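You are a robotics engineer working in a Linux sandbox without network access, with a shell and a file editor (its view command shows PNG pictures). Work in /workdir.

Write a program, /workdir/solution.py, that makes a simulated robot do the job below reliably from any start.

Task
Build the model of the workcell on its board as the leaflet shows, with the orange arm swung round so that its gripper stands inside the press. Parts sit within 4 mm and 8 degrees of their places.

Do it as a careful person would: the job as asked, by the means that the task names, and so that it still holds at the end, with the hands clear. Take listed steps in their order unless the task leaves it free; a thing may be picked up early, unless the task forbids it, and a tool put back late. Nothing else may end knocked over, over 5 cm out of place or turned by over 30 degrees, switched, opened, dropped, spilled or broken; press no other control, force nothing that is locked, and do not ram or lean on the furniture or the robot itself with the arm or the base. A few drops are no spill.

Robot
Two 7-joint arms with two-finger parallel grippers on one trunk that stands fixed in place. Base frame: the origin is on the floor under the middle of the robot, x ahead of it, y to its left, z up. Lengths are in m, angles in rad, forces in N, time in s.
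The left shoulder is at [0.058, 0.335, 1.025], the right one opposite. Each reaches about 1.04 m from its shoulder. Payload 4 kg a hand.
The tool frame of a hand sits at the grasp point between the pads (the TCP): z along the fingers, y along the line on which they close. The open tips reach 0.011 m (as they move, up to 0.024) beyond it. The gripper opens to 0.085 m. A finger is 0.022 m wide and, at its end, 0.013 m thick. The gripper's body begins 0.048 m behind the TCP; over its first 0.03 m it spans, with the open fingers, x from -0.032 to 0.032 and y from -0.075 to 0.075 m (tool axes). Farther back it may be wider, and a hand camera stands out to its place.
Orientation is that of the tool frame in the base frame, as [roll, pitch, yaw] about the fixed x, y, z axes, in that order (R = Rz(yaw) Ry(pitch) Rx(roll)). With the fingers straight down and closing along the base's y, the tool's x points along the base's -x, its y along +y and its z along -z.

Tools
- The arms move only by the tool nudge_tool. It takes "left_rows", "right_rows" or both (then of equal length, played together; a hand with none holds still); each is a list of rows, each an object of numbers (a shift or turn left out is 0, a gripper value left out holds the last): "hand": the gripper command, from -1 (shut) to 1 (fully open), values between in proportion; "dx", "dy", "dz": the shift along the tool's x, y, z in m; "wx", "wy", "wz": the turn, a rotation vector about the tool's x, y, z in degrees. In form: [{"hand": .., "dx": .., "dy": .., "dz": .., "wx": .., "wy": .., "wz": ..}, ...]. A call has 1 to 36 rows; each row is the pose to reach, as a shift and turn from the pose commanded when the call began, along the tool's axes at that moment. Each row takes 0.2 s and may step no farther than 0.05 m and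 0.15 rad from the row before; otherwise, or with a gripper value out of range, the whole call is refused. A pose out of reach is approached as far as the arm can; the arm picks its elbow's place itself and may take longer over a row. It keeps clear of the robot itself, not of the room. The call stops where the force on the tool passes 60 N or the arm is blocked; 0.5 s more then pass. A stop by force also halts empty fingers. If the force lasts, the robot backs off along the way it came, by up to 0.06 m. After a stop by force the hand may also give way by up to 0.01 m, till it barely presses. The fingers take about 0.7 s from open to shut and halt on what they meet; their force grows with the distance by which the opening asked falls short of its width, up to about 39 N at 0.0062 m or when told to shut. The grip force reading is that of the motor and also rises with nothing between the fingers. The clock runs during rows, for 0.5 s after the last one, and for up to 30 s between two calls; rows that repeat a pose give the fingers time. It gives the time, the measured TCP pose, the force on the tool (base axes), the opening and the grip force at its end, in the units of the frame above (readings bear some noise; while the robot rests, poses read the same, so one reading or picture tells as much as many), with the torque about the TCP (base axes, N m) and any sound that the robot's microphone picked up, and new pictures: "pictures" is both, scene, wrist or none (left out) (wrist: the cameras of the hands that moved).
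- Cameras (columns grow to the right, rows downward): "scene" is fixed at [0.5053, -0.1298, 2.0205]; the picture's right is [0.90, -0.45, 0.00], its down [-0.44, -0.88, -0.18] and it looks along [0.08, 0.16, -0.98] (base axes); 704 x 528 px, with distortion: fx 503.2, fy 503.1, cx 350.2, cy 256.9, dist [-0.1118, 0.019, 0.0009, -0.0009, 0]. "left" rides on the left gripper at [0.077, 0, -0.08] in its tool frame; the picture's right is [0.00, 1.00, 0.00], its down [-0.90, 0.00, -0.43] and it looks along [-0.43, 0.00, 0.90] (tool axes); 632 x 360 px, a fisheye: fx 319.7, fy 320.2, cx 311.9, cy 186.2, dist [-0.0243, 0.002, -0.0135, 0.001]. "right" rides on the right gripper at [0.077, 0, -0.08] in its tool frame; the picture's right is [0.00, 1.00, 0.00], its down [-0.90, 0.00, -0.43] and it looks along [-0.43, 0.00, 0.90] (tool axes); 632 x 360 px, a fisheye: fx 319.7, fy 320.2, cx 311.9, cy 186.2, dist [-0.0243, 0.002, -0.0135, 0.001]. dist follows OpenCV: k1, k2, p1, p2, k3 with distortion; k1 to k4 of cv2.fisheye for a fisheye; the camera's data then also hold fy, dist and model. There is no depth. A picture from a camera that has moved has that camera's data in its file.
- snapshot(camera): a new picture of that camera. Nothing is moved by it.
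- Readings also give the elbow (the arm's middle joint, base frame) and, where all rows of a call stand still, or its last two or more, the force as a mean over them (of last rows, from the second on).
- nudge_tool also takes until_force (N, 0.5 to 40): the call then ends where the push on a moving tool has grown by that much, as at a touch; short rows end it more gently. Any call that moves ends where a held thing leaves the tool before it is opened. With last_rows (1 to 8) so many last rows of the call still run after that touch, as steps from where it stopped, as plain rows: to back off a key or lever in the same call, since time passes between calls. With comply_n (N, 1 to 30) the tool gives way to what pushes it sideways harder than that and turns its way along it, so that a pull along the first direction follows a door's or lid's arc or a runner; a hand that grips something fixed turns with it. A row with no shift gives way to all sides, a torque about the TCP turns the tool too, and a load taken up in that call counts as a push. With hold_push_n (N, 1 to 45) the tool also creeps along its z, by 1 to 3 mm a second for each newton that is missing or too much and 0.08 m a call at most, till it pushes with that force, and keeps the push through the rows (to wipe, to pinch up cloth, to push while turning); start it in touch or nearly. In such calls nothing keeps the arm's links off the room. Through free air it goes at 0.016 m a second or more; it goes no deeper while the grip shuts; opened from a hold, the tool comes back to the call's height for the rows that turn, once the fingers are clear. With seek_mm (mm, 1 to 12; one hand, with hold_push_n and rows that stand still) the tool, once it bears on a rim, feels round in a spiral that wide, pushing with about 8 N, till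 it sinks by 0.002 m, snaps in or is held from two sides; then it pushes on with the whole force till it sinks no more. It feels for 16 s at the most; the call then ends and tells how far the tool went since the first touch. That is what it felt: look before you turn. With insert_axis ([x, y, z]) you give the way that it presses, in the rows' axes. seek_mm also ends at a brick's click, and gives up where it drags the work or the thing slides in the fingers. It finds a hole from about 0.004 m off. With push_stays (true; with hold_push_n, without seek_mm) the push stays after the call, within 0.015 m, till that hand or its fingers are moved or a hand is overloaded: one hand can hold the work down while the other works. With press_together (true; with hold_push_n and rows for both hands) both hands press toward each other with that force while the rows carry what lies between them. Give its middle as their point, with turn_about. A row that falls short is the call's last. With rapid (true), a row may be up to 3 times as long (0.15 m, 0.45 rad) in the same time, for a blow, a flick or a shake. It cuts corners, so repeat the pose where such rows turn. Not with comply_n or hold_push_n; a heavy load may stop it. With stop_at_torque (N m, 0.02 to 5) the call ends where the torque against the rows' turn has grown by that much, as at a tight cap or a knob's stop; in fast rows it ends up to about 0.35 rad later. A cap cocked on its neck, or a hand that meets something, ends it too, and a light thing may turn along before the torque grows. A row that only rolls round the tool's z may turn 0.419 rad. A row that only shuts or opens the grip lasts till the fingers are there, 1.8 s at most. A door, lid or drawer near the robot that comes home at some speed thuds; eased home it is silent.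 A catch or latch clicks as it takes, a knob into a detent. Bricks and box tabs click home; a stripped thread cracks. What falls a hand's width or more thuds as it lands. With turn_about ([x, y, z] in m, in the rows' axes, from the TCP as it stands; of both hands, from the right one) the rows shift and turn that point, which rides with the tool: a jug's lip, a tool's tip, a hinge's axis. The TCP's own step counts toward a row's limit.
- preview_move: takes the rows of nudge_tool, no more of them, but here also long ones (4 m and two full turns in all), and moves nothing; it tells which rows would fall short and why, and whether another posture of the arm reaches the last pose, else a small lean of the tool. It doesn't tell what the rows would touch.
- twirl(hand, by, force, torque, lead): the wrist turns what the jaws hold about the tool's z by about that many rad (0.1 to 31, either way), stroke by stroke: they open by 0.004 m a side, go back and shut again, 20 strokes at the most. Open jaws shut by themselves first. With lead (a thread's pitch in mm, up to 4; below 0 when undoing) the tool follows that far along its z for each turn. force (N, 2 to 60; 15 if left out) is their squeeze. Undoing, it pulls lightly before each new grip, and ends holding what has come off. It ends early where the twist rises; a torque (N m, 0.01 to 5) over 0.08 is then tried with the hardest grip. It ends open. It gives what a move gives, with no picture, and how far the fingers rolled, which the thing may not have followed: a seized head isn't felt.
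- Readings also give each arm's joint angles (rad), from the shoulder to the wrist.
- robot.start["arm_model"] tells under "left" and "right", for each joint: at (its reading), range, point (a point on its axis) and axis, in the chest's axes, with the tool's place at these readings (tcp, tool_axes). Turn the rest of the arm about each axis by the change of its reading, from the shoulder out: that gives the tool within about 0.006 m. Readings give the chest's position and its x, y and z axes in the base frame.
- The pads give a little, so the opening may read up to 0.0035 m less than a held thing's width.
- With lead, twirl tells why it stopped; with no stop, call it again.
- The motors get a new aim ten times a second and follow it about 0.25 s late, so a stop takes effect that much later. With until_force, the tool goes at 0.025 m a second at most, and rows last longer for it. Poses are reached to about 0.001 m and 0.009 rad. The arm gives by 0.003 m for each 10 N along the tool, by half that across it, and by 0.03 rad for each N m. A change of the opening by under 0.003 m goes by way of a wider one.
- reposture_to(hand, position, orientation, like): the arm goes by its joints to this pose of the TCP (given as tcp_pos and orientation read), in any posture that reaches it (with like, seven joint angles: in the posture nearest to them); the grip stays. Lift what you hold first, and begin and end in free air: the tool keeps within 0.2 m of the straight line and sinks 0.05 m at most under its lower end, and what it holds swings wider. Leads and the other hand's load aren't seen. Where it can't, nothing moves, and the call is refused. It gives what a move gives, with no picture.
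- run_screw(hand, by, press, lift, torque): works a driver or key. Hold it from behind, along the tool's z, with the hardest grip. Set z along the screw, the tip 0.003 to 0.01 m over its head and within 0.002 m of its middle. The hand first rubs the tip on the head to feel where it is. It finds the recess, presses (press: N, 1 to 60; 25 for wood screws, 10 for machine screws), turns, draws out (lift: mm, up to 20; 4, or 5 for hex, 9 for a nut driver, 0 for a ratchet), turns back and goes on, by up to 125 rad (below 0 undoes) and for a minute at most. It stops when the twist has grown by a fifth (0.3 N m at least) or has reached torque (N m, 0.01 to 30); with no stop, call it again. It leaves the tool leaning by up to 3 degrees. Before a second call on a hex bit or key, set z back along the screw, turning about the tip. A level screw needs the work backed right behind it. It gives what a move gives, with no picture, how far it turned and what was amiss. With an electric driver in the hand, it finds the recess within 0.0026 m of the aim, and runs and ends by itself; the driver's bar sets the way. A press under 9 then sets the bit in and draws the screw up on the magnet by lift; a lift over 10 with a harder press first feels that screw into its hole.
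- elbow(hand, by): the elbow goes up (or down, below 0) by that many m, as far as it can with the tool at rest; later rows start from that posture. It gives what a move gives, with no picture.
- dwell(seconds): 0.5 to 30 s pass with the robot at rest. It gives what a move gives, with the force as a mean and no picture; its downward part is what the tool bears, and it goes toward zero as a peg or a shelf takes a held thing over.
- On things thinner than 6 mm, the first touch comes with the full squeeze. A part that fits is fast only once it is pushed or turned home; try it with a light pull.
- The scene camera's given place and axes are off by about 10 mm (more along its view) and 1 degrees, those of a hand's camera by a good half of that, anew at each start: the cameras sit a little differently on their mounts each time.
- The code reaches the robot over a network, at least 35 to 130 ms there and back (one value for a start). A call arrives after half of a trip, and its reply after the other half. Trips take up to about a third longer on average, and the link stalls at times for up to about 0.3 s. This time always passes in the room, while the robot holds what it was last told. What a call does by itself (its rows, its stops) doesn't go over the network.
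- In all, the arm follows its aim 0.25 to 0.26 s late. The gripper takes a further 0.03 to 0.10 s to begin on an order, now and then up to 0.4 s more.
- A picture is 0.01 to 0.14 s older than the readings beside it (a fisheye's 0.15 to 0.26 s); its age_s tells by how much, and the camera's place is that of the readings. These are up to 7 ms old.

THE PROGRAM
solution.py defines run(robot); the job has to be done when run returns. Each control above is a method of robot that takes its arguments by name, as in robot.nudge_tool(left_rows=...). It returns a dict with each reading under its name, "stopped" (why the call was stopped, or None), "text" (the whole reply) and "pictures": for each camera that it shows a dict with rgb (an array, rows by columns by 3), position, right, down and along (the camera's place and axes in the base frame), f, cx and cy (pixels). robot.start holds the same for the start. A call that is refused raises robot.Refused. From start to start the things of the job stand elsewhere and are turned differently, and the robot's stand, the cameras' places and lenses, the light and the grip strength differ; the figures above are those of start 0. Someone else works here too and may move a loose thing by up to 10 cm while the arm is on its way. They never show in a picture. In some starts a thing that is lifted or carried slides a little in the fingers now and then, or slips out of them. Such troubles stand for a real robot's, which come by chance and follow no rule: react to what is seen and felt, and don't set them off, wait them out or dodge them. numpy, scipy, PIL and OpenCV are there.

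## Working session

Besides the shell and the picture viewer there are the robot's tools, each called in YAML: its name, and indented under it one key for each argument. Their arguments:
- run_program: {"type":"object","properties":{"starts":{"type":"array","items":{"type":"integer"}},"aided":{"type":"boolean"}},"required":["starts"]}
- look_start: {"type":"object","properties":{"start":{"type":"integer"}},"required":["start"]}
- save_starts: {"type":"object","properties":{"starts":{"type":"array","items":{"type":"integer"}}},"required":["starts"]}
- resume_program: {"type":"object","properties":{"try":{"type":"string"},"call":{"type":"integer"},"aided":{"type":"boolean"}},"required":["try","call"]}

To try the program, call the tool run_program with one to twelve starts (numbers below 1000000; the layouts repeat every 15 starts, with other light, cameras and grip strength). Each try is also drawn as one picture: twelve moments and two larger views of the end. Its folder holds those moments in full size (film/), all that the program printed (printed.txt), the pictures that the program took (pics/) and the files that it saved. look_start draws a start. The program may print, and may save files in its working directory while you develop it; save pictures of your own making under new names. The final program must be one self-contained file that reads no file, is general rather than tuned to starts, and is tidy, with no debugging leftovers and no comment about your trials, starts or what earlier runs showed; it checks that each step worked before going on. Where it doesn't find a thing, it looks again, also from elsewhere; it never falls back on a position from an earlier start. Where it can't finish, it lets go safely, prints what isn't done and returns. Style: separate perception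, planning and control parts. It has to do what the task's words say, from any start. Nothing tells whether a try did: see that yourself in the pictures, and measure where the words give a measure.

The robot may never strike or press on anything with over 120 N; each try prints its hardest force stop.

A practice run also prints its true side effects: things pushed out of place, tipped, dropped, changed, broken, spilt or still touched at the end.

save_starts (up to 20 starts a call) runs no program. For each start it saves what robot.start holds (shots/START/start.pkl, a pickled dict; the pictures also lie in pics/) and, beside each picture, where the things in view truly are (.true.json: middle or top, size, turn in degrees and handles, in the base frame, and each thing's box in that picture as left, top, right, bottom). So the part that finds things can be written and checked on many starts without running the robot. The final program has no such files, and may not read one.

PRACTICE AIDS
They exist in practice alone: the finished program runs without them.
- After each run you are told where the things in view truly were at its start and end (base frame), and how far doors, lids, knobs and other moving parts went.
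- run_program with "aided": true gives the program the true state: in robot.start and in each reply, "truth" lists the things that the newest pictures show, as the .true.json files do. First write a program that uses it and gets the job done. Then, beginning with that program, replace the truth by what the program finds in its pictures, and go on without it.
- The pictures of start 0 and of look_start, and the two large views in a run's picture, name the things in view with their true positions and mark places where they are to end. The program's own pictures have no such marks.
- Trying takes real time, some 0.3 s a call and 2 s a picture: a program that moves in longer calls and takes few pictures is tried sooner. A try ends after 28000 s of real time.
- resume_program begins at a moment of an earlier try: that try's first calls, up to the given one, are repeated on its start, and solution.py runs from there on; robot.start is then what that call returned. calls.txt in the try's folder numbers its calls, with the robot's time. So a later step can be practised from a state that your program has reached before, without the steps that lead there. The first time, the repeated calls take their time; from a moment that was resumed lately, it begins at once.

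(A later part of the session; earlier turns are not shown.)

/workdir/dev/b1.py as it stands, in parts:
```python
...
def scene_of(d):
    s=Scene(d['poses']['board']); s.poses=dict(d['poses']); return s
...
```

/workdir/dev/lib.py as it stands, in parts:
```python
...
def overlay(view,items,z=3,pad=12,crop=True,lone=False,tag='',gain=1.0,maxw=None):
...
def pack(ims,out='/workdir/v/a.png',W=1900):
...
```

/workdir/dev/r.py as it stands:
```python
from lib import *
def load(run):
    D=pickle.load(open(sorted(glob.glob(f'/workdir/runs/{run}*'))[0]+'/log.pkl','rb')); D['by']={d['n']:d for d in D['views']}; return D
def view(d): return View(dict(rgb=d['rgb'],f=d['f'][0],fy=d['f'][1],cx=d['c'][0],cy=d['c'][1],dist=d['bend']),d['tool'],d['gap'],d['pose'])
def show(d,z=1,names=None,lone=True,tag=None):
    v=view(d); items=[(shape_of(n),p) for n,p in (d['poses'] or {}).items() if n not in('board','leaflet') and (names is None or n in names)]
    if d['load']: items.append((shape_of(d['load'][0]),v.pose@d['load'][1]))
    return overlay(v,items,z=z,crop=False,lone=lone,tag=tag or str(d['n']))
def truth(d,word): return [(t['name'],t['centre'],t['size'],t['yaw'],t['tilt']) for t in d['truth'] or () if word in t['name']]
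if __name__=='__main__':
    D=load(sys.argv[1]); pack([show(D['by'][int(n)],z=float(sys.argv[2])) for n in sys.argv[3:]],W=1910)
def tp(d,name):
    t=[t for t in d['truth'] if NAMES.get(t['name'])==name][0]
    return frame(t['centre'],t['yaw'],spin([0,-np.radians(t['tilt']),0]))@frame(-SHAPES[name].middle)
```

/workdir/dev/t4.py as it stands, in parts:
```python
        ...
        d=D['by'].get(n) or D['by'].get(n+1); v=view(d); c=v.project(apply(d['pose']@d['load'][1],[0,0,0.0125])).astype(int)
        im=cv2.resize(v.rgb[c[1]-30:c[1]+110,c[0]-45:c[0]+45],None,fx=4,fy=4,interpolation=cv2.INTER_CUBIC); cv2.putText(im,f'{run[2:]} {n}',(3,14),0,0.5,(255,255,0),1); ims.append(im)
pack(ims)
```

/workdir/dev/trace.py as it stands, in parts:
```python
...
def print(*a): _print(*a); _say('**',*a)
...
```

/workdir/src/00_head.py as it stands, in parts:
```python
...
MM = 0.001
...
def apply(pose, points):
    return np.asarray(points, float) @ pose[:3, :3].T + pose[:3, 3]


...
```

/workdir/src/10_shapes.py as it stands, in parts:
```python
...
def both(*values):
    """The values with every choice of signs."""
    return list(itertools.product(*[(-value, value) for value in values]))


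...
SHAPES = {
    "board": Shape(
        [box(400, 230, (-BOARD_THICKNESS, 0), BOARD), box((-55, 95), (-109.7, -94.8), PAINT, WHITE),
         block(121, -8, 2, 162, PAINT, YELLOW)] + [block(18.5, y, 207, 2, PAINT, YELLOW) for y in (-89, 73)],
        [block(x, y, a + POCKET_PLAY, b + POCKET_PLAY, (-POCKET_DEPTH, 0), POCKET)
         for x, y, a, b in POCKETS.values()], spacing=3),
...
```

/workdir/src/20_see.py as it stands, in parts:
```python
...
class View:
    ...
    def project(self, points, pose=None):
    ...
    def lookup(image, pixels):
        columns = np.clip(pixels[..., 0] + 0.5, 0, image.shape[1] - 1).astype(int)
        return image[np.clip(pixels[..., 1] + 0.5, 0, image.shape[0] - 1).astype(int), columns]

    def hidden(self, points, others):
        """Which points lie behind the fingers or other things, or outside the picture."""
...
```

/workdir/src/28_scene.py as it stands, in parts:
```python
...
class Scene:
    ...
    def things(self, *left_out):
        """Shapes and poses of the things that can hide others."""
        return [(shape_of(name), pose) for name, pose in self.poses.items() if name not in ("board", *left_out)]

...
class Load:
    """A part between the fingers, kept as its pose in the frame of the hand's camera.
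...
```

run_program:
  starts: [40,41,42,43,44,45,46]
  aided: true

```text
start 40: the program ran to its end; ended at 545 s after 356 calls; force stops 0; side effects: none; picture: runs/021_start40/film.png
truly, at the start (base frame, m): model press middle [0.692, 0.372, 0.8], turned -85.0 degrees; model press crown middle [0.603, 0.513, 0.75], turned -86.0 degrees; model cabinet middle [0.729, 0.441, 0.76], turned -73.0 degrees; model vat middle [0.718, 0.529, 0.789], turned -116.0 degrees; model conveyor middle [0.684, -0.353, 0.767], turned -92.0 degrees; model fence middle [0.863, 0.32, 0.79], turned -88.0 degrees; model fence middle [0.844, -0.211, 0.79], turned -54.0 degrees; model pedestal middle [0.558, -0.13, 0.761], turned -80.0 degrees; orange model arm middle [0.607, -0.279, 0.777], turned -58.0 degrees; orange model forearm middle [0.675, -0.172, 0.748], turned -61.0 degrees; model gripper middle [0.764, -0.236, 0.746], turned -73.0 degrees; layout board middle [0.685, 0.11, 0.747], turned -90.0 degrees
truly, at the end (base frame, m): model press middle [0.641, 0.238, 0.806], turned -90.0 degrees; model press crown middle [0.641, 0.238, 0.868], turned -90.0 degrees; model cabinet middle [0.641, 0.239, 0.891], turned -89.0 degrees; model vat middle [0.748, 0.238, 0.795], turned -90.0 degrees; model conveyor middle [0.685, -0.048, 0.773], turned -90.0 degrees; model fence middle [0.78, 0.145, 0.796], turned -90.0 degrees; model fence middle [0.78, 0.04, 0.796], turned -90.0 degrees; model pedestal middle [0.64, 0.075, 0.767], turned -90.0 degrees; orange model arm middle [0.64, 0.079, 0.806], turned -91.0 degrees; orange model forearm middle [0.641, 0.131, 0.832], turned -91.0 degrees; model gripper middle [0.642, 0.219, 0.828], turned -91.0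 degrees
The model is built.
cpu 70 MB 490

start 41: the program ran to its end; ended at 881 s after 466 calls; force stops 0; side effects: none; picture: runs/021_start41/film.png
truly, at the start (base frame, m): model press middle [0.761, 0.39, 0.8], turned -122.0 degrees; model press crown middle [0.627, 0.494, 0.75], turned -104.0 degrees; model cabinet middle [0.647, 0.417, 0.76], turned -94.0 degrees; model vat middle [0.725, 0.484, 0.789], turned -104.0 degrees; model conveyor middle [0.755, -0.341, 0.767], turned -116.0 degrees; model fence middle [0.87, 0.37, 0.79], turned -76.0 degrees; model fence middle [0.837, -0.21, 0.79], turned -91.0 degrees; model pedestal middle [0.569, -0.162, 0.761], turned -88.0 degrees; orange model arm middle [0.63, -0.231, 0.777], turned -100.0 degrees; orange model forearm middle [0.684, -0.174, 0.748], turned -95.0 degrees; model gripper middle [0.765, -0.22, 0.746], turned -63.0 degrees; layout board middle [0.685, 0.11, 0.747], turned -90.0 degrees
truly, at the end (base frame, m): model press middle [0.64, 0.238, 0.806], turned -90.0 degrees; model press crown middle [0.627, 0.494, 0.75], turned -104.0 degrees; model cabinet middle [0.647, 0.417, 0.76], turned -94.0 degrees; model vat middle [0.747, 0.239, 0.795], turned -90.0 degrees; model conveyor middle [0.685, -0.048, 0.773], turned -90.0 degrees; model fence middle [0.78, 0.145, 0.796], turned -90.0 degrees; model fence middle [0.78, 0.04, 0.796], turned -90.0 degrees; model pedestal middle [0.639, 0.075, 0.767], turned -90.0 degrees; orange model arm middle [0.639, 0.078, 0.806], turned -88.0 degrees; orange model forearm middle [0.638, 0.13, 0.833], turned -88.0 degrees; model gripper middle [0.685, -0.184, 0.746], turned -90.0 degrees
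conveyor: the grip missed
vat SLID [ 0.91 -0.17 -0.29 -0.09 -0.56  0.02]
left fence: stopped in row 10 (left hand): the held thing left the tool; the commanded pose is now the measured one
left fence: it is out of place
pedestal SLID [ -0.41   0.14 -15.1   -5.33  -0.16   0.03]
pedestal: stopped in row 8 (left hand): the held thing left the tool; the commanded pose is now the measured one
pedestal: it is not in the hand as it was
pedestal SLID [ -0.09 -10.47 -10.61 -22.92   0.07   0.09]
pedestal: it is not in the hand as it was
pedestal: not where it was: pedestal
gripper: stopped in row 7 (right hand): the held thing left the tool; the commanded pose is now the measured one
gripper: no way to grip it was found
gripper: no way to grip it was found
gripper: no way to grip it was found
gripper: no way to grip it was found
Stopped: the gripper could not be fitted
Not fitted: gripper, crown, cabinet
cpu 296 MB 482

start 42: the program ran to its end; ended at 712 s after 401 calls; force stops 0; side effects: none; picture: runs/021_start42/film.png
truly, at the start (base frame, m): model press middle [0.725, 0.401, 0.8], turned -68.0 degrees; model press crown middle [0.611, 0.516, 0.75], turned -115.0 degrees; model cabinet middle [0.593, 0.405, 0.76], turned -124.0 degrees; model vat middle [0.727, 0.545, 0.789], turned -83.0 degrees; model conveyor middle [0.631, -0.332, 0.767], turned -94.0 degrees; model fence middle [0.84, 0.286, 0.79], turned -87.0 degrees; model fence middle [0.855, -0.16, 0.79], turned -63.0 degrees; model pedestal middle [0.591, -0.163, 0.761], turned -95.0 degrees; orange model arm middle [0.597, -0.237, 0.777], turned -101.0 degrees; orange model forearm middle [0.683, -0.173, 0.748], turned -113.0 degrees; model gripper middle [0.776, -0.218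, 0.746], turned -67.0 degrees; layout board middle [0.685, 0.11, 0.747], turned -90.0 degrees
truly, at the end (base frame, m): model press middle [0.64, 0.238, 0.806], turned -90.0 degrees; model press crown middle [0.64, 0.238, 0.868], turned -90.0 degrees; model cabinet middle [0.64, 0.238, 0.891], turned -91.0 degrees; model vat middle [0.748, 0.238, 0.795], turned -90.0 degrees; model conveyor middle [0.685, -0.048, 0.773], turned -90.0 degrees; model fence middle [0.78, 0.145, 0.796], turned -90.0 degrees; model fence middle [0.78, 0.04, 0.796], turned -90.0 degrees; model pedestal middle [0.64, 0.075, 0.767], turned -90.0 degrees; orange model arm middle [0.64, 0.078, 0.806], turned -91.0 degrees; orange model forearm middle [0.64, 0.131, 0.832], turned -91.0 degrees; model gripper middle [0.641, 0.219, 0.828], turned -91.0 degrees
gripper: the grip missed
gripper: no way to grip it was found
gripper: no way to grip it was found
gripper: no way to grip it was found
The model is built.
cpu 217 MB 486

start 43: the program ran to its end; ended at 1137 s after 635 calls; force stops 0; side effects: none; picture: runs/021_start43/film.png
truly, at the start (base frame, m): model press middle [0.708, 0.389, 0.8], turned -73.0 degrees; model press crown middle [0.599, 0.446, 0.75], turned -102.0 degrees; model cabinet middle [0.615, 0.343, 0.76], turned -85.0 degrees; model vat middle [0.707, 0.54, 0.789], turned -81.0 degrees; model conveyor middle [0.759, -0.345, 0.767], turned -59.0 degrees; model fence middle [0.86, 0.422, 0.79], turned -94.0 degrees; model fence middle [0.881, -0.175, 0.79], turned -73.0 degrees; model pedestal middle [0.6, -0.152, 0.761], turned -86.0 degrees; orange model arm middle [0.618, -0.265, 0.777], turned -70.0 degrees; orange model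 forearm middle [0.691, -0.202, 0.748], turned -102.0 degrees; model gripper middle [0.763, -0.214, 0.746], turned -90.0 degrees; layout board middle [0.685, 0.11, 0.747], turned -90.0 degrees
truly, at the end (base frame, m): model press middle [0.64, 0.237, 0.806], turned -90.0 degrees; model press crown middle [0.639, 0.237, 0.868], turned -90.0 degrees; model cabinet middle [0.639, 0.238, 0.891], turned -90.0 degrees; model vat middle [0.748, 0.238, 0.795], turned -90.0 degrees; model conveyor middle [0.685, -0.048, 0.773], turned -90.0 degrees; model fence middle [0.781, 0.144, 0.796], turned -90.0 degrees; model fence middle [0.78, 0.039, 0.796], turned -90.0 degrees; model pedestal middle [0.64, 0.075, 0.767], turned -90.0 degrees; orange model arm middle [0.64, 0.078, 0.806], turned -90.0 degrees; orange model forearm middle [0.641, 0.131, 0.832], turned -90.0 degrees; model gripper middle [0.64, 0.219, 0.828], turned -90.0 degrees
press SLID [-0.66  0.04 -3.9   0.05 -0.34  0.08]
left fence: the grip missed
gripper: it does not show where it was
gripper: no way to grip it was found
crown: stopped in row 6 (left hand): the held thing left the tool; the commanded pose is now the measured one
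crown: no way to grip it was found
crown SLID [ 1.56  0.06 -2.37 -0.1   0.7  -0.05]
crown: the grip missed
crown: it does not go in
crown: the grip missed
The model is built.
cpu 530 MB 659

start 44: the program ran to its end; ended at 558 s after 369 calls; force stops 0; side effects: none; picture: runs/021_start44/film.png
truly, at the start (base frame, m): model press middle [0.735, 0.374, 0.8], turned -64.0 degrees; model press crown middle [0.627, 0.522, 0.75], turned -86.0 degrees; model cabinet middle [0.57, 0.351, 0.76], turned -80.0 degrees; model vat middle [0.761, 0.487, 0.789], turned -103.0 degrees; model conveyor middle [0.662, -0.352, 0.767], turned -79.0 degrees; model fence middle [0.901, 0.372, 0.79], turned -124.0 degrees; model fence middle [0.815, -0.154, 0.79], turned -93.0 degrees; model pedestal middle [0.593, -0.147, 0.761], turned -91.0 degrees; orange model arm middle [0.596, -0.251, 0.777], turned -66.0 degrees; orange model forearm middle [0.709, -0.225, 0.748], turned -95.0 degrees; model gripper middle [0.764, -0.204, 0.746], turned -88.0 degrees
truly, at the end (base frame, m): model press middle [0.64, 0.237, 0.806], turned -90.0 degrees; model press crown middle [0.641, 0.238, 0.868], turned -90.0 degrees; model cabinet middle [0.641, 0.238, 0.891], turned -90.0 degrees; model vat middle [0.747, 0.237, 0.795], turned -90.0 degrees; model conveyor middle [0.684, -0.048, 0.773], turned -90.0 degrees; model fence middle [0.78, 0.144, 0.796], turned -90.0 degrees; model fence middle [0.779, 0.039, 0.796], turned -90.0 degrees; model pedestal middle [0.64, 0.075, 0.767], turned -90.0 degrees; orange model arm middle [0.64, 0.078, 0.806], turned -90.0 degrees; orange model forearm middle [0.64, 0.13, 0.832], turned -90.0 degrees; model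 gripper middle [0.64, 0.218, 0.828], turned -90.0 degrees
The model is built.
cpu 70 MB 490

start 45: the program ran to its end; ended at 896 s after 586 calls; force stops 0; side effects: none; picture: runs/021_start45/film.png
truly, at the start (base frame, m): model press middle [0.74, 0.423, 0.8], turned -82.0 degrees; model press crown middle [0.608, 0.517, 0.75], turned -55.0 degrees; model cabinet middle [0.59, 0.399, 0.76], turned -61.0 degrees; model vat middle [0.739, 0.533, 0.789], turned -76.0 degrees; model conveyor middle [0.635, -0.348, 0.767], turned -105.0 degrees; model fence middle [0.853, 0.43, 0.79], turned -97.0 degrees; model fence middle [0.835, -0.199, 0.79], turned -78.0 degrees; model pedestal middle [0.586, -0.149, 0.761], turned -88.0 degrees; orange model arm middle [0.62, -0.217, 0.777], turned -68.0 degrees; orange model forearm middle [0.689, -0.219, 0.748], turned -74.0 degrees; model gripper middle [0.767, -0.226, 0.746], turned -79.0 degrees; layout board middle [0.685, 0.11, 0.747], turned -90.0 degrees
truly, at the end (base frame, m): model press middle [0.64, 0.238, 0.806], turned -91.0 degrees; model press crown middle [0.64, 0.237, 0.868], turned -91.0 degrees; model cabinet middle [0.639, 0.237, 0.891], turned -91.0 degrees; model vat middle [0.748, 0.238, 0.795], turned -90.0 degrees; model conveyor middle [0.685, -0.048, 0.773], turned -90.0 degrees; model fence middle [0.78, 0.145, 0.796], turned -90.0 degrees; model fence middle [0.78, 0.039, 0.796], turned -90.0 degrees; model pedestal middle [0.64, 0.075, 0.767], turned -90.0 degrees; orange model arm middle [0.64, 0.078, 0.806], turned -90.0 degrees; orange model forearm middle [0.64, 0.131, 0.832], turned -90.0 degrees; model gripper middle [0.64, 0.219, 0.828],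 turned -90.0 degrees
gripper: it does not go in
gripper SLID [ 0.04 -0.36 -0.78 -1.69  0.02 -0.22]
gripper: it does not go in
The model is built.
cpu 154 MB 490

start 46: the program ran to its end; ended at 557 s after 354 calls; force stops 0; side effects: none; picture: runs/021_start46/film.png
truly, at the start (base frame, m): model press middle [0.731, 0.397, 0.8], turned -99.0 degrees; model press crown middle [0.609, 0.51, 0.75], turned -75.0 degrees; model cabinet middle [0.588, 0.359, 0.76], turned -107.0 degrees; model vat middle [0.709, 0.533, 0.789], turned -89.0 degrees; model conveyor middle [0.768, -0.349, 0.767], turned -111.0 degrees; model fence middle [0.872, 0.428, 0.79], turned -93.0 degrees; model fence middle [0.899, -0.124, 0.79], turned -75.0 degrees; model pedestal middle [0.582, -0.146, 0.761], turned -75.0 degrees; orange model arm middle [0.621, -0.244, 0.777], turned -70.0 degrees; orange model forearm middle [0.702, -0.182, 0.748], turned -72.0 degrees; model gripper middle [0.777, -0.209, 0.746], turned -72.0 degrees; layout board middle [0.685, 0.11, 0.747], turned -90.0 degrees
truly, at the end (base frame, m): model press middle [0.641, 0.238, 0.806], turned -90.0 degrees; model press crown middle [0.641, 0.238, 0.868], turned -90.0 degrees; model cabinet middle [0.641, 0.238, 0.891], turned -90.0 degrees; model vat middle [0.747, 0.238, 0.795], turned -91.0 degrees; model conveyor middle [0.685, -0.048, 0.773], turned -90.0 degrees; model fence middle [0.78, 0.144, 0.796], turned -90.0 degrees; model fence middle [0.78, 0.04, 0.796], turned -90.0 degrees; model pedestal middle [0.64, 0.075, 0.767], turned -90.0 degrees; orange model arm middle [0.64, 0.078, 0.806], turned -91.0 degrees; orange model forearm middle [0.64, 0.13,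 0.832], turned -91.0 degrees; model gripper middle [0.642, 0.218, 0.828], turned -90.0 degrees
The model is built.
cpu 68 MB 478
```

```bash
cd /workdir && grep -E "shows_peg|check gripper|check forearm" runs/021_start4[0456]/trace.txt | grep -v "fit check" | cut -c15-170; echo; awk '/PLAN gripper/{p=1} p' runs/021_start42/trace.txt | grep -v "fit check\|unsettled" | head -32 | cut -c1-190
```

```text
40/trace.txt:[259 402.6] check forearm True 1 [-0.2  -0.18  0.48 -2.76  0.05  0.22] ERR [-0.43  0.03 -0.  ] tilt 2.6/2
40/trace.txt:[278 431.5]  shows_peg True true rel [-0.08 -0.06  2.96] 3
40/trace.txt:[295 459.7] check forearm True 4 [ 0.08  0.46  0.7  -2.98  0.05 -0.74] ERR [-0.49 -0.31  1.06] tilt 2.8/4
40/trace.txt:[295 459.7] check gripper True 4 [ 0.17 -0.39 -1.36 -2.62 -0.07 -0.7 ] ERR [-0.37 -0.66 -0.1 ] tilt 5.4/5
44/trace.txt:[276 422.5] check forearm True 1 [-0.05  1.76  2.59 -2.01 -0.02  0.25] ERR [0.74 2.04 2.82] tilt 1.8/3
44/trace.txt:[295 448.9]  shows_peg True true rel [ 0.27 -1.    8.89] 4
44/trace.txt:[311 475.9] check forearm True 4 [-0.39  0.66  0.66 -3.23  0.02  0.13] ERR [0.49 1.08 1.05] tilt 3.0/4
44/trace.txt:[311 475.9] check gripper True 4 [-0.04 -0.6  -1.06 -2.4   0.02  0.18] ERR [ 0.27  0.5  -0.03] tilt 5.4/5
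45/trace.txt:[266 402.9] check forearm True 1 [ 0.71  1.18  2.66 -2.56  0.05  0.38] ERR [0.48 1.72 1.59] tilt 2.8/3
45/trace.txt:[291 435.1]  shows_peg False true rel [ 0.2  -0.06  6.55] 3
45/trace.txt:[300 445.0]  shows_peg False true rel [0.13 0.47 5.55] 3
45/trace.txt:[309 455.3]  shows_peg False true rel [0.2  0.07 7.49] 4
45/trace.txt:[318 464.9]  shows_peg False true rel [-0.71 -0.09  8.55] 4
45/trace.txt:[327 475.2]  shows_peg False true rel [ 0.24 -0.93  8.49] 4
45/trace.txt:[339 487.6]  shows_peg False true rel [0.23 0.27 7.49] 4
45/trace.txt:[364 525.8]  shows_peg False true rel [-0.76 -0.45  6.2 ] 3
45/trace.txt:[379 540.0]  shows_peg False true rel [-0.58 -0.45  9.15] 4
45/trace.txt:[388 549.5]  shows_peg False true rel [-0.58 -0.45  9.15] 4
45/trace.txt:[397 559.1]  shows_peg False true rel [-0.53 -0.65 10.5 ] 5
45/trace.txt:[406 569.3]  shows_peg False true rel [ 0.24 -0.8   6.15] 3
45/trace.txt:[418 582.1]  shows_peg False true rel [-0.7  1.4  7.2] 3
45/trace.txt:[510 774.1]  shows_peg True true rel [0.25 0.6  7.48] 4
45/trace.txt:[528 806.0] check forearm True 4 [ 0.16  0.5   0.88 -3.18 -0.   -0.03] ERR [0.2  0.12 0.39] tilt 3.4/4
45/trace.txt:[528 806.0] check gripper True 4 [ 0.08 -0.61 -0.59 -1.7  -0.02 -0.06] ERR [-0.35 -0.54 -0.43] tilt 5.1/5
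46/trace.txt:[254 412.8] check forearm True 1 [-0.05  0.9   1.18 -3.02  0.03  0.52] ERR [ 0.53 -0.4  -0.93] tilt 2.9/3
46/trace.txt:[276 442.9]  shows_peg True true rel [ 0.07 -1.    2.62] 2
46/trace.txt:[293 470.7] check forearm True 4 [ 0.18  1.69  1.43 -3.07  0.08 -0.61] ERR [0.55 0.4  0.28] tilt 3.0/4
46/trace.txt:[293 470.7] check gripper True 4 [ 0.02 -0.7  -0.97 -2.65 -0.03 -0.49] ERR [-0.31 -0.28 -0.8 ] tilt 5.6/5

[252 388.9] PLAN gripper right c7.1 w18 s[0. 0. 8.] tw0 lean10 h-66>-90 r722>652 final False
[256 411.5]   fit refit _take gripper 0.81/429 [-1.22  0.88 -0.46 -0.11 -0.07 -0.21]
[257 414.0]   call {'until_force': 7} [ 786.8 -244.5  768.1] F [0.0, 0.2, -0.1] M [0.0, 0.01, -0.01] gap 0.0392 
[260 416.2] load gripper 0.38 gap 18.0 [ 0.83 -2.52  0.07 -0.   -0.   -0.86] in tool [ 2.99  1.15 30.77]
[262 418.7] ** gripper: the grip missed
[269 426.2] find gripper True [ 788.73 -250.04  750.46] [ 0.02 -0.05 -1.  ] 111.71853717278373 ERR [-0.76 -0.08 -3.49] tilt 177.1/0
[269 426.2] plan none
[269 426.2] ** gripper: no way to grip it was found
[275 462.9] find gripper True [ 789.01 -250.19  752.24] [ 0.02 -0.06 -1.  ] 99.89143594672431 ERR [-0.54 -0.33 -2.  ] tilt 176.6/0
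[275 462.9] plan none
[275 462.9] ** gripper: no way to grip it was found
[281 499.6] find gripper True [ 788.53 -250.4   751.91] [ 0.02 -0.05 -1.  ] 105.91150732924372 ERR [-0.93 -0.47 -2.18] tilt 176.9/0
[281 499.6] plan none
[281 499.6] ** gripper: no way to grip it was found
[287 534.9] find gripper True [ 789.03 -250.45  740.71] [-0.01  0.01  1.  ] -66.41150327564397 ERR [-0.67 -0.12  0.56] tilt 0.7/0
[287 534.9] PLAN gripper right c7.0 w18 s[0. 0. 8.] tw0 lean-6 h114>90 r727>645 final False
[290 557.8]   fit refit _take gripper 0.74/397 [ 1.54 -0.16 -1.15 -0.05 -0.02 -0.17]
[291 560.4]   call {'until_force': 7} [ 790.2 -248.8  765.7] F [1.0, 1.4, 0.5] M [-0.04, 0.01, 0.03] gap 0.04 
[294 563.4] load gripper 0.65 gap 17.8 [ 0.75 -1.    0.05  0.03  0.01  0.12] in tool [-0.35  0.8  29.17]
[299 568.3]   not steadied
[299 568.3]  measure [-0.28 -0.69 13.23 -0.11  0.03 -0.36] ERR [ 0.52 -3.11 -2.04] tilt 0.1/1
[299 568.3]  seated tool [ 681.76 -204.61  768.57]
[300 570.3]   call {'until_force': 3} [ 682.2 -204.8  768.7] F [-0.2, 0.2, 0.2] M [-0.04, 0.02, -0.02] gap 0.0178 stopped in row 5 (right hand): touch
[302 572.6] PLAN gripper right c1.6 w18 s[0. 0. 8.] tw0 lean25 h90>90 r624>709 final True
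[305 575.4]   fit refit _take gripper 0.94/320 [-0.97  1.37 -1.12 -0.16 -0.   -0.15]
[306 578.2]   call {'until_force': 7} [ 681.  -217.9  767.9] F [1.1, 0.5, -0.1] M [-0.01, 0.02, 0.02] gap 0.0392 
[309 580.4] load gripper 0.91 gap 18.0 [-0.35 -0.04 -0.07  0.01 -0.01 -0.25] in tool [-2.14  0.67 31.79]
[314 590.2]   fit refit _measure forearm 0.53/32 [-0.05  0.37 -0.01 -0.   -0.    0.22]
[314 590.2]  measure [ 0.13  1.39 28.4  -0.09  0.02 -0.11] ERR [ 0.42 -0.43 -2.35] tilt 2.6/2
[317 593.1]   fit refit _measure forearm 0.65/49 [-0.05  0.02  0.   -0.    0.    0.04]
[317 593.1]  measure [-1.31 -0.31 14.94 -0.04  0.04 -0.13] ERR [-0.12 -0.11 -1.78] tilt 2.6/2
[320 596.3]   fit refit _measure forearm 0.90/21 [ 0.15 -1.27  0.05  0.01 -0.    0.01]
```

```bash
cd /workdir && grep -v "fit check\|unsettled\|seated tool\|  fit refit _measure" runs/021_start41/trace.txt | grep -E "PLAN|\*\*|find|load|check" | cut -c1-175
```

```text
[ 42  68.5] PLAN conveyor right c0.3 w42 s[ 0.  0. 44.] tw0 lean-0 h-26>0 r700>694 final True
[ 49 107.6] load conveyor 0.34 gap 42.0 [-3.51 -0.63  0.77  0.02  0.02  1.05] in tool [ 0.1  -0.25 52.92]
[ 51 110.4] ** conveyor: the grip missed
[ 58 118.4] find conveyor True [ 754.42 -343.04  739.64] [0. 0. 1.] -116.46836561001737 ERR [ 0.45 -1.02 -0.71] tilt 0.1/0
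[ 58 118.4] PLAN conveyor right c0.4 w42 s[ 0.  0. 44.] tw0 lean10 h-26>0 r651>644 final True
[ 65 131.1] load conveyor 0.72 gap 42.1 [ 0.65  1.18  0.22  0.02  0.01 -0.14] in tool [-6.52  0.48 51.26]
[ 79 149.0] check conveyor True 1 [-0.33  0.06  0.12 -0.02 -0.03  0.11] ERR [-0.15 -0.06 -1.03] tilt 0.0/0
[ 79 149.0] PLAN press left c0.5 w43 s[ 0.   0.  63.5] tw0 lean0 h-32>0 r712>599 final True
[ 88 170.0] load press 0.67 gap 44.3 [-0.08 -1.14  0.34  0.05 -0.05  0.02] in tool [-0.42  0.36 79.45]
[110 194.8] check press True 1 [ 0.06  0.17 -0.14  0.01 -0.01 -0.2 ] ERR [-0.85  0.01 -0.43] tilt 0.0/0
[110 194.8] PLAN vat left c0.2 w50 s[ 0.  0. 72.] tw0 lean-0 h-14>0 r690>703 final True
[118 208.6] load vat 0.61 gap 49.8 [-0.16  0.75 -0.36  0.12 -0.04  0.26] in tool [ 0.12  0.3  79.46]
[126 217.5] ** vat SLID [ 0.91 -0.17 -0.29 -0.09 -0.56  0.02]
[135 229.0] check vat True 1 [ 0.35  0.05 -0.04 -0.02 -0.15 -0.26] ERR [-0.67 -0.05 -0.83] tilt 0.1/0
[135 229.0] PLAN right fence right c4.0 w4 s[15.  0. 88.] tw-20 lean50 h68>90 r696>730 final True
[145 246.8] load right fence 0.87 gap 4.4 [-0.02 -0.31 -0.26  0.05  0.02 -0.34] in tool [-55.73  -0.39  79.68]
[166 271.1] check right fence True 2 [ 1.44 -0.34  0.27 -0.04 -0.45 -0.3 ] ERR [ 1.21 -0.41 -0.73] tilt 0.4/0
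[166 271.1] PLAN left fence left c3.0 w4 s[ 0.  0. 88.] tw30 lean35 h-46>-90 r705>725 final True
[175 287.8] load left fence 0.80 gap 4.2 [-2.1   1.76 -0.2   0.16 -0.24  0.62] in tool [-51.48   0.94  83.8 ]
[178 293.4] ** left fence: stopped in row 10 (left hand): the held thing left the tool; the commanded pose is now the measured one
[191 314.3] check left fence True 4 [ 0.06 -0.92  0.23  0.    0.17 -0.33] ERR [  0.34 103.97  -0.76] tilt 0.2/0
[205 341.0] check left fence False 4
[205 341.0] ** left fence: it is out of place
[218 370.0] check left fence False 4
[225 384.3] find left fence True [838.27 270.14 740.97] [-0.01 -0.01  1.  ] -63.759775130654866 ERR [-0.21 -1.16  0.76] tilt 0.7/0
[225 384.3] PLAN left fence left c3.2 w4 s[-15.   0.  88.] tw0 lean-30 h116>90 r709>726 final True
[233 397.9] load left fence 0.95 gap 4.2 [ 0.22 -1.01  0.29 -0.03  0.08 -0.05] in tool [30.8   0.29 97.84]
[254 424.6] check left fence True 2 [ 0.1  -0.5   1.02 -0.02  0.03  0.28] ERR [ 0.26 -0.59  0.03] tilt 0.0/0
[254 424.6] PLAN pedestal left c0.0 w44 s[ 0.   0.  16.5] tw0 lean5 h-89>-90 r695>629 final True
[265 446.3] load pedestal 0.67 gap 43.9 [-1.01  0.78  0.04  0.01  0.01 -0.48] in tool [-2.87  0.46 31.88]
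[270 453.1] ** pedestal SLID [ -0.41   0.14 -15.1   -5.33  -0.16   0.03]
[272 457.0] ** pedestal: stopped in row 8 (left hand): the held thing left the tool; the commanded pose is now the measured one
[273 458.3] ** pedestal: it is not in the hand as it was
[280 470.3] find pedestal True [626.93  29.54 755.69] [ 0.01 -0.01  1.  ] -90.04715849313781 ERR [-0.81 -1.59  1.93] tilt 0.8/0
[293 494.7] PLAN pedestal right c0.0 w44 s[ 0.   0.  16.5] tw0 lean5 h90>90 r666>698 final True
[301 509.6] load pedestal 0.57 gap 43.9 [-0.12 -0.66 -1.57  0.06 -0.01  0.22] in tool [-2.09  0.25 35.45]
[308 515.3] ** pedestal SLID [ -0.09 -10.47 -10.61 -22.92   0.07   0.09]
[314 525.3] ** pedestal: it is not in the hand as it was
[314 525.3] PLAN pedestal left c0.0 w44 s[ 0.   0.  16.5] tw0 lean5 h-0>0 r695>614 final True
[319 534.6] ** pedestal: not where it was: pedestal
[327 546.6] find pedestal True [ 573.68 -227.33  741.03] [0.01 0.02 1.  ] -90.73214565653552 ERR [0.8  0.01 1.27] tilt 1.0/0
[327 546.6] PLAN pedestal right c0.0 w44 s[ 0.   0.  16.5] tw0 lean5 h-1>0 r504>691 final True
[335 557.9] load pedestal 0.40 gap 44.3 [-1.24 -1.3  -1.41 -0.02 -0.02  0.33] in tool [-0.36  0.44 33.14]
[349 576.1] check pedestal True 1 [ 0.03 -0.1   0.59  0.09 -2.14 -0.03] ERR [-0.61 -0.28  0.03] tilt 2.1/0
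[349 576.1] PLAN arm right c0.1 w18 s[-11.   0.  50.] tw0 lean5 h81>90 r582>699 final True
[358 589.4] load arm 0.70 gap 18.1 [-0.15  0.94  0.37  0.03 -0.02  0.14] in tool [-13.58   0.22  67.47]
[372 608.0] check arm True 1 [ 0.65 -0.07  0.25  0.28  1.1  -0.86] ERR [-0.32 -0.88 -0.45] tilt 1.1/0
[372 608.0] PLAN forearm right c0.4 w19 s[0. 0. 9.] tw0 lean5 h85>90 r629>709 final True
[381 621.0] load forearm 0.73 gap 20.1 [-0.79 -0.42  0.54  0.07  0.01 -0.16] in tool [-0.25  0.45 27.02]
[395 639.1] check forearm True 1 [ 0.29  1.48  0.93 -3.3  -0.01  1.68] ERR [ 0.41 -0.05 -0.79] tilt 3.1/3
[395 639.1] PLAN gripper right c6.5 w18 s[0. 0. 8.] tw0 lean5 h-63>-90 r719>647 final False
[403 669.6] load gripper 0.53 gap 17.9 [-3.41  7.5  -0.15 -0.   -0.    0.26] in tool [-9.12  0.26 26.36]
[411 678.5] PLAN gripper right c1.5 w18 s[0. 0. 8.] tw0 lean25 h90>90 r628>705 final True
[419 691.3] load gripper 0.74 gap 18.0 [-1.2  -4.78  0.07  0.03 -0.01 -0.34] in tool [-7.7   0.29 29.2 ]
[421 694.8] ** gripper: stopped in row 7 (right hand): the held thing left the tool; the commanded pose is now the measured one
[427 702.2] find gripper True [ 685.4  -218.83  751.17] [-0.   -0.05 -1.  ] 86.49519625815444 ERR [ 0.22 -1.06 -2.78] tilt 177.1/0
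[440 726.4] ** gripper: no way to grip it was found
[447 767.2] find gripper True [ 684.96 -218.64  751.34] [ 0.   -0.06 -1.  ] 97.36007196168038 ERR [ 0.12 -0.96 -3.  ] tilt 176.5/0
[447 767.2] ** gripper: no way to grip it was found
[453 803.7] find gripper True [ 685.57 -218.4   750.49] [-0.   -0.05 -1.  ] 81.191801166014 ERR [ 0.5  -0.64 -3.51] tilt 177.0/0
[453 803.7] ** gripper: no way to grip it was found
[459 839.5] find gripper True [ 685.37 -218.73  752.08] [ 0.01 -0.06 -1.  ] 99.94325587395673 ERR [ 0.39 -1.04 -2.22] tilt 176.5/0
[459 839.5] ** gripper: no way to grip it was found
[465 875.3] find gripper True [ 685.77 -218.51  750.64] [-0.   -0.06 -1.  ] 83.8453653768145 ERR [ 0.66 -0.81 -3.56] tilt 176.7/0
[465 875.3] ** Stopped: the gripper could not be fitted
[466 881.3] ** Not fitted: gripper, crown, cabinet
```

```bash
cd /workdir/dev && cat > t7.py <<'E'
from r import *
ims=[]
for run,ns in (('021_start45',(291,300,510)),('021_start44',(295,)),('021_start46',(276,))):
    D=load(run)
    for n in ns:
        d=D['by'][n]; v=view(d); L=d['pose']@d['load'][1]; c=v.project(apply(L,[0,0,0.0125])).astype(int)
        im=cv2.resize(v.rgb[c[1]-30:c[1]+50,c[0]-35:c[0]+35],None,fx=5,fy=5,interpolation=cv2.INTER_CUBIC)
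        pts=apply(L,[(x*MM,y*MM,0) for x in range(-3,4) for y in (-2,0,2)]); pts=pts[~v.hidden(pts,[(SHAPES['gripper'],L)])]
        for p in v.project(pts): cv2.circle(im,tuple(((p-c+[35,30]+.5)*5).astype(int)),1,(0,255,0),-1)
        top=apply(L,[(x*MM,y*MM,0.0125) for x,y in both(6.8,6.8)])
        print(run,n,v.lookup(v.colours,v.project(pts)).mean(0),'rim',v.lookup(v.colours,v.project(top)).mean(0), v.lookup(v.smooth,v.project(pts)).mean(0))
        cv2.putText(im,f'{run[2:]} {n}',(3,14),0,0.5,(255,255,0),1); ims.append(im)
for run,n in (('021_start41',49),('021_start42',260),('021_start41',335),('021_start41',403)):
    D=load(run); d=D['by'][n]; nxt=[e for e in D['views'] if e['n']>n and e['load']]
    v=view(d); name={49:'conveyor',260:'gripper',335:'pedestal',403:'gripper'}[n]
    ld=Load(name,v,d['poses'][name],scene_of(d).things(name)) if 0 else None
    ims.append(overlay(v,[(SHAPES[name],d['poses'][name])],z=1.45,crop=False,lone=True,tag=f'{run} {n}'))
pack(ims,W=1900)
E
python t7.py
```

```text
021_start45 291 [-0.18 -0.06  0.12] rim [-0.03 -0.06  0.12] [112.9  104.43  95.79]
021_start45 300 [-0.17 -0.06  0.11] rim [-0.05 -0.06  0.12] [123.99 114.66 105.3 ]
021_start45 510 [-0.68 -0.17  0.27] rim [-0.44 -0.17  0.28] [69.38 67.71 63.05]
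021_start44 295 [-0.27 -0.19  0.28] rim [-0.17 -0.18  0.28] [128.2  134.45 138.42]
021_start46 276 [-0.05 -0.15  0.24] rim [-0.   -0.15  0.24] [158.64 154.67 149.52]
```

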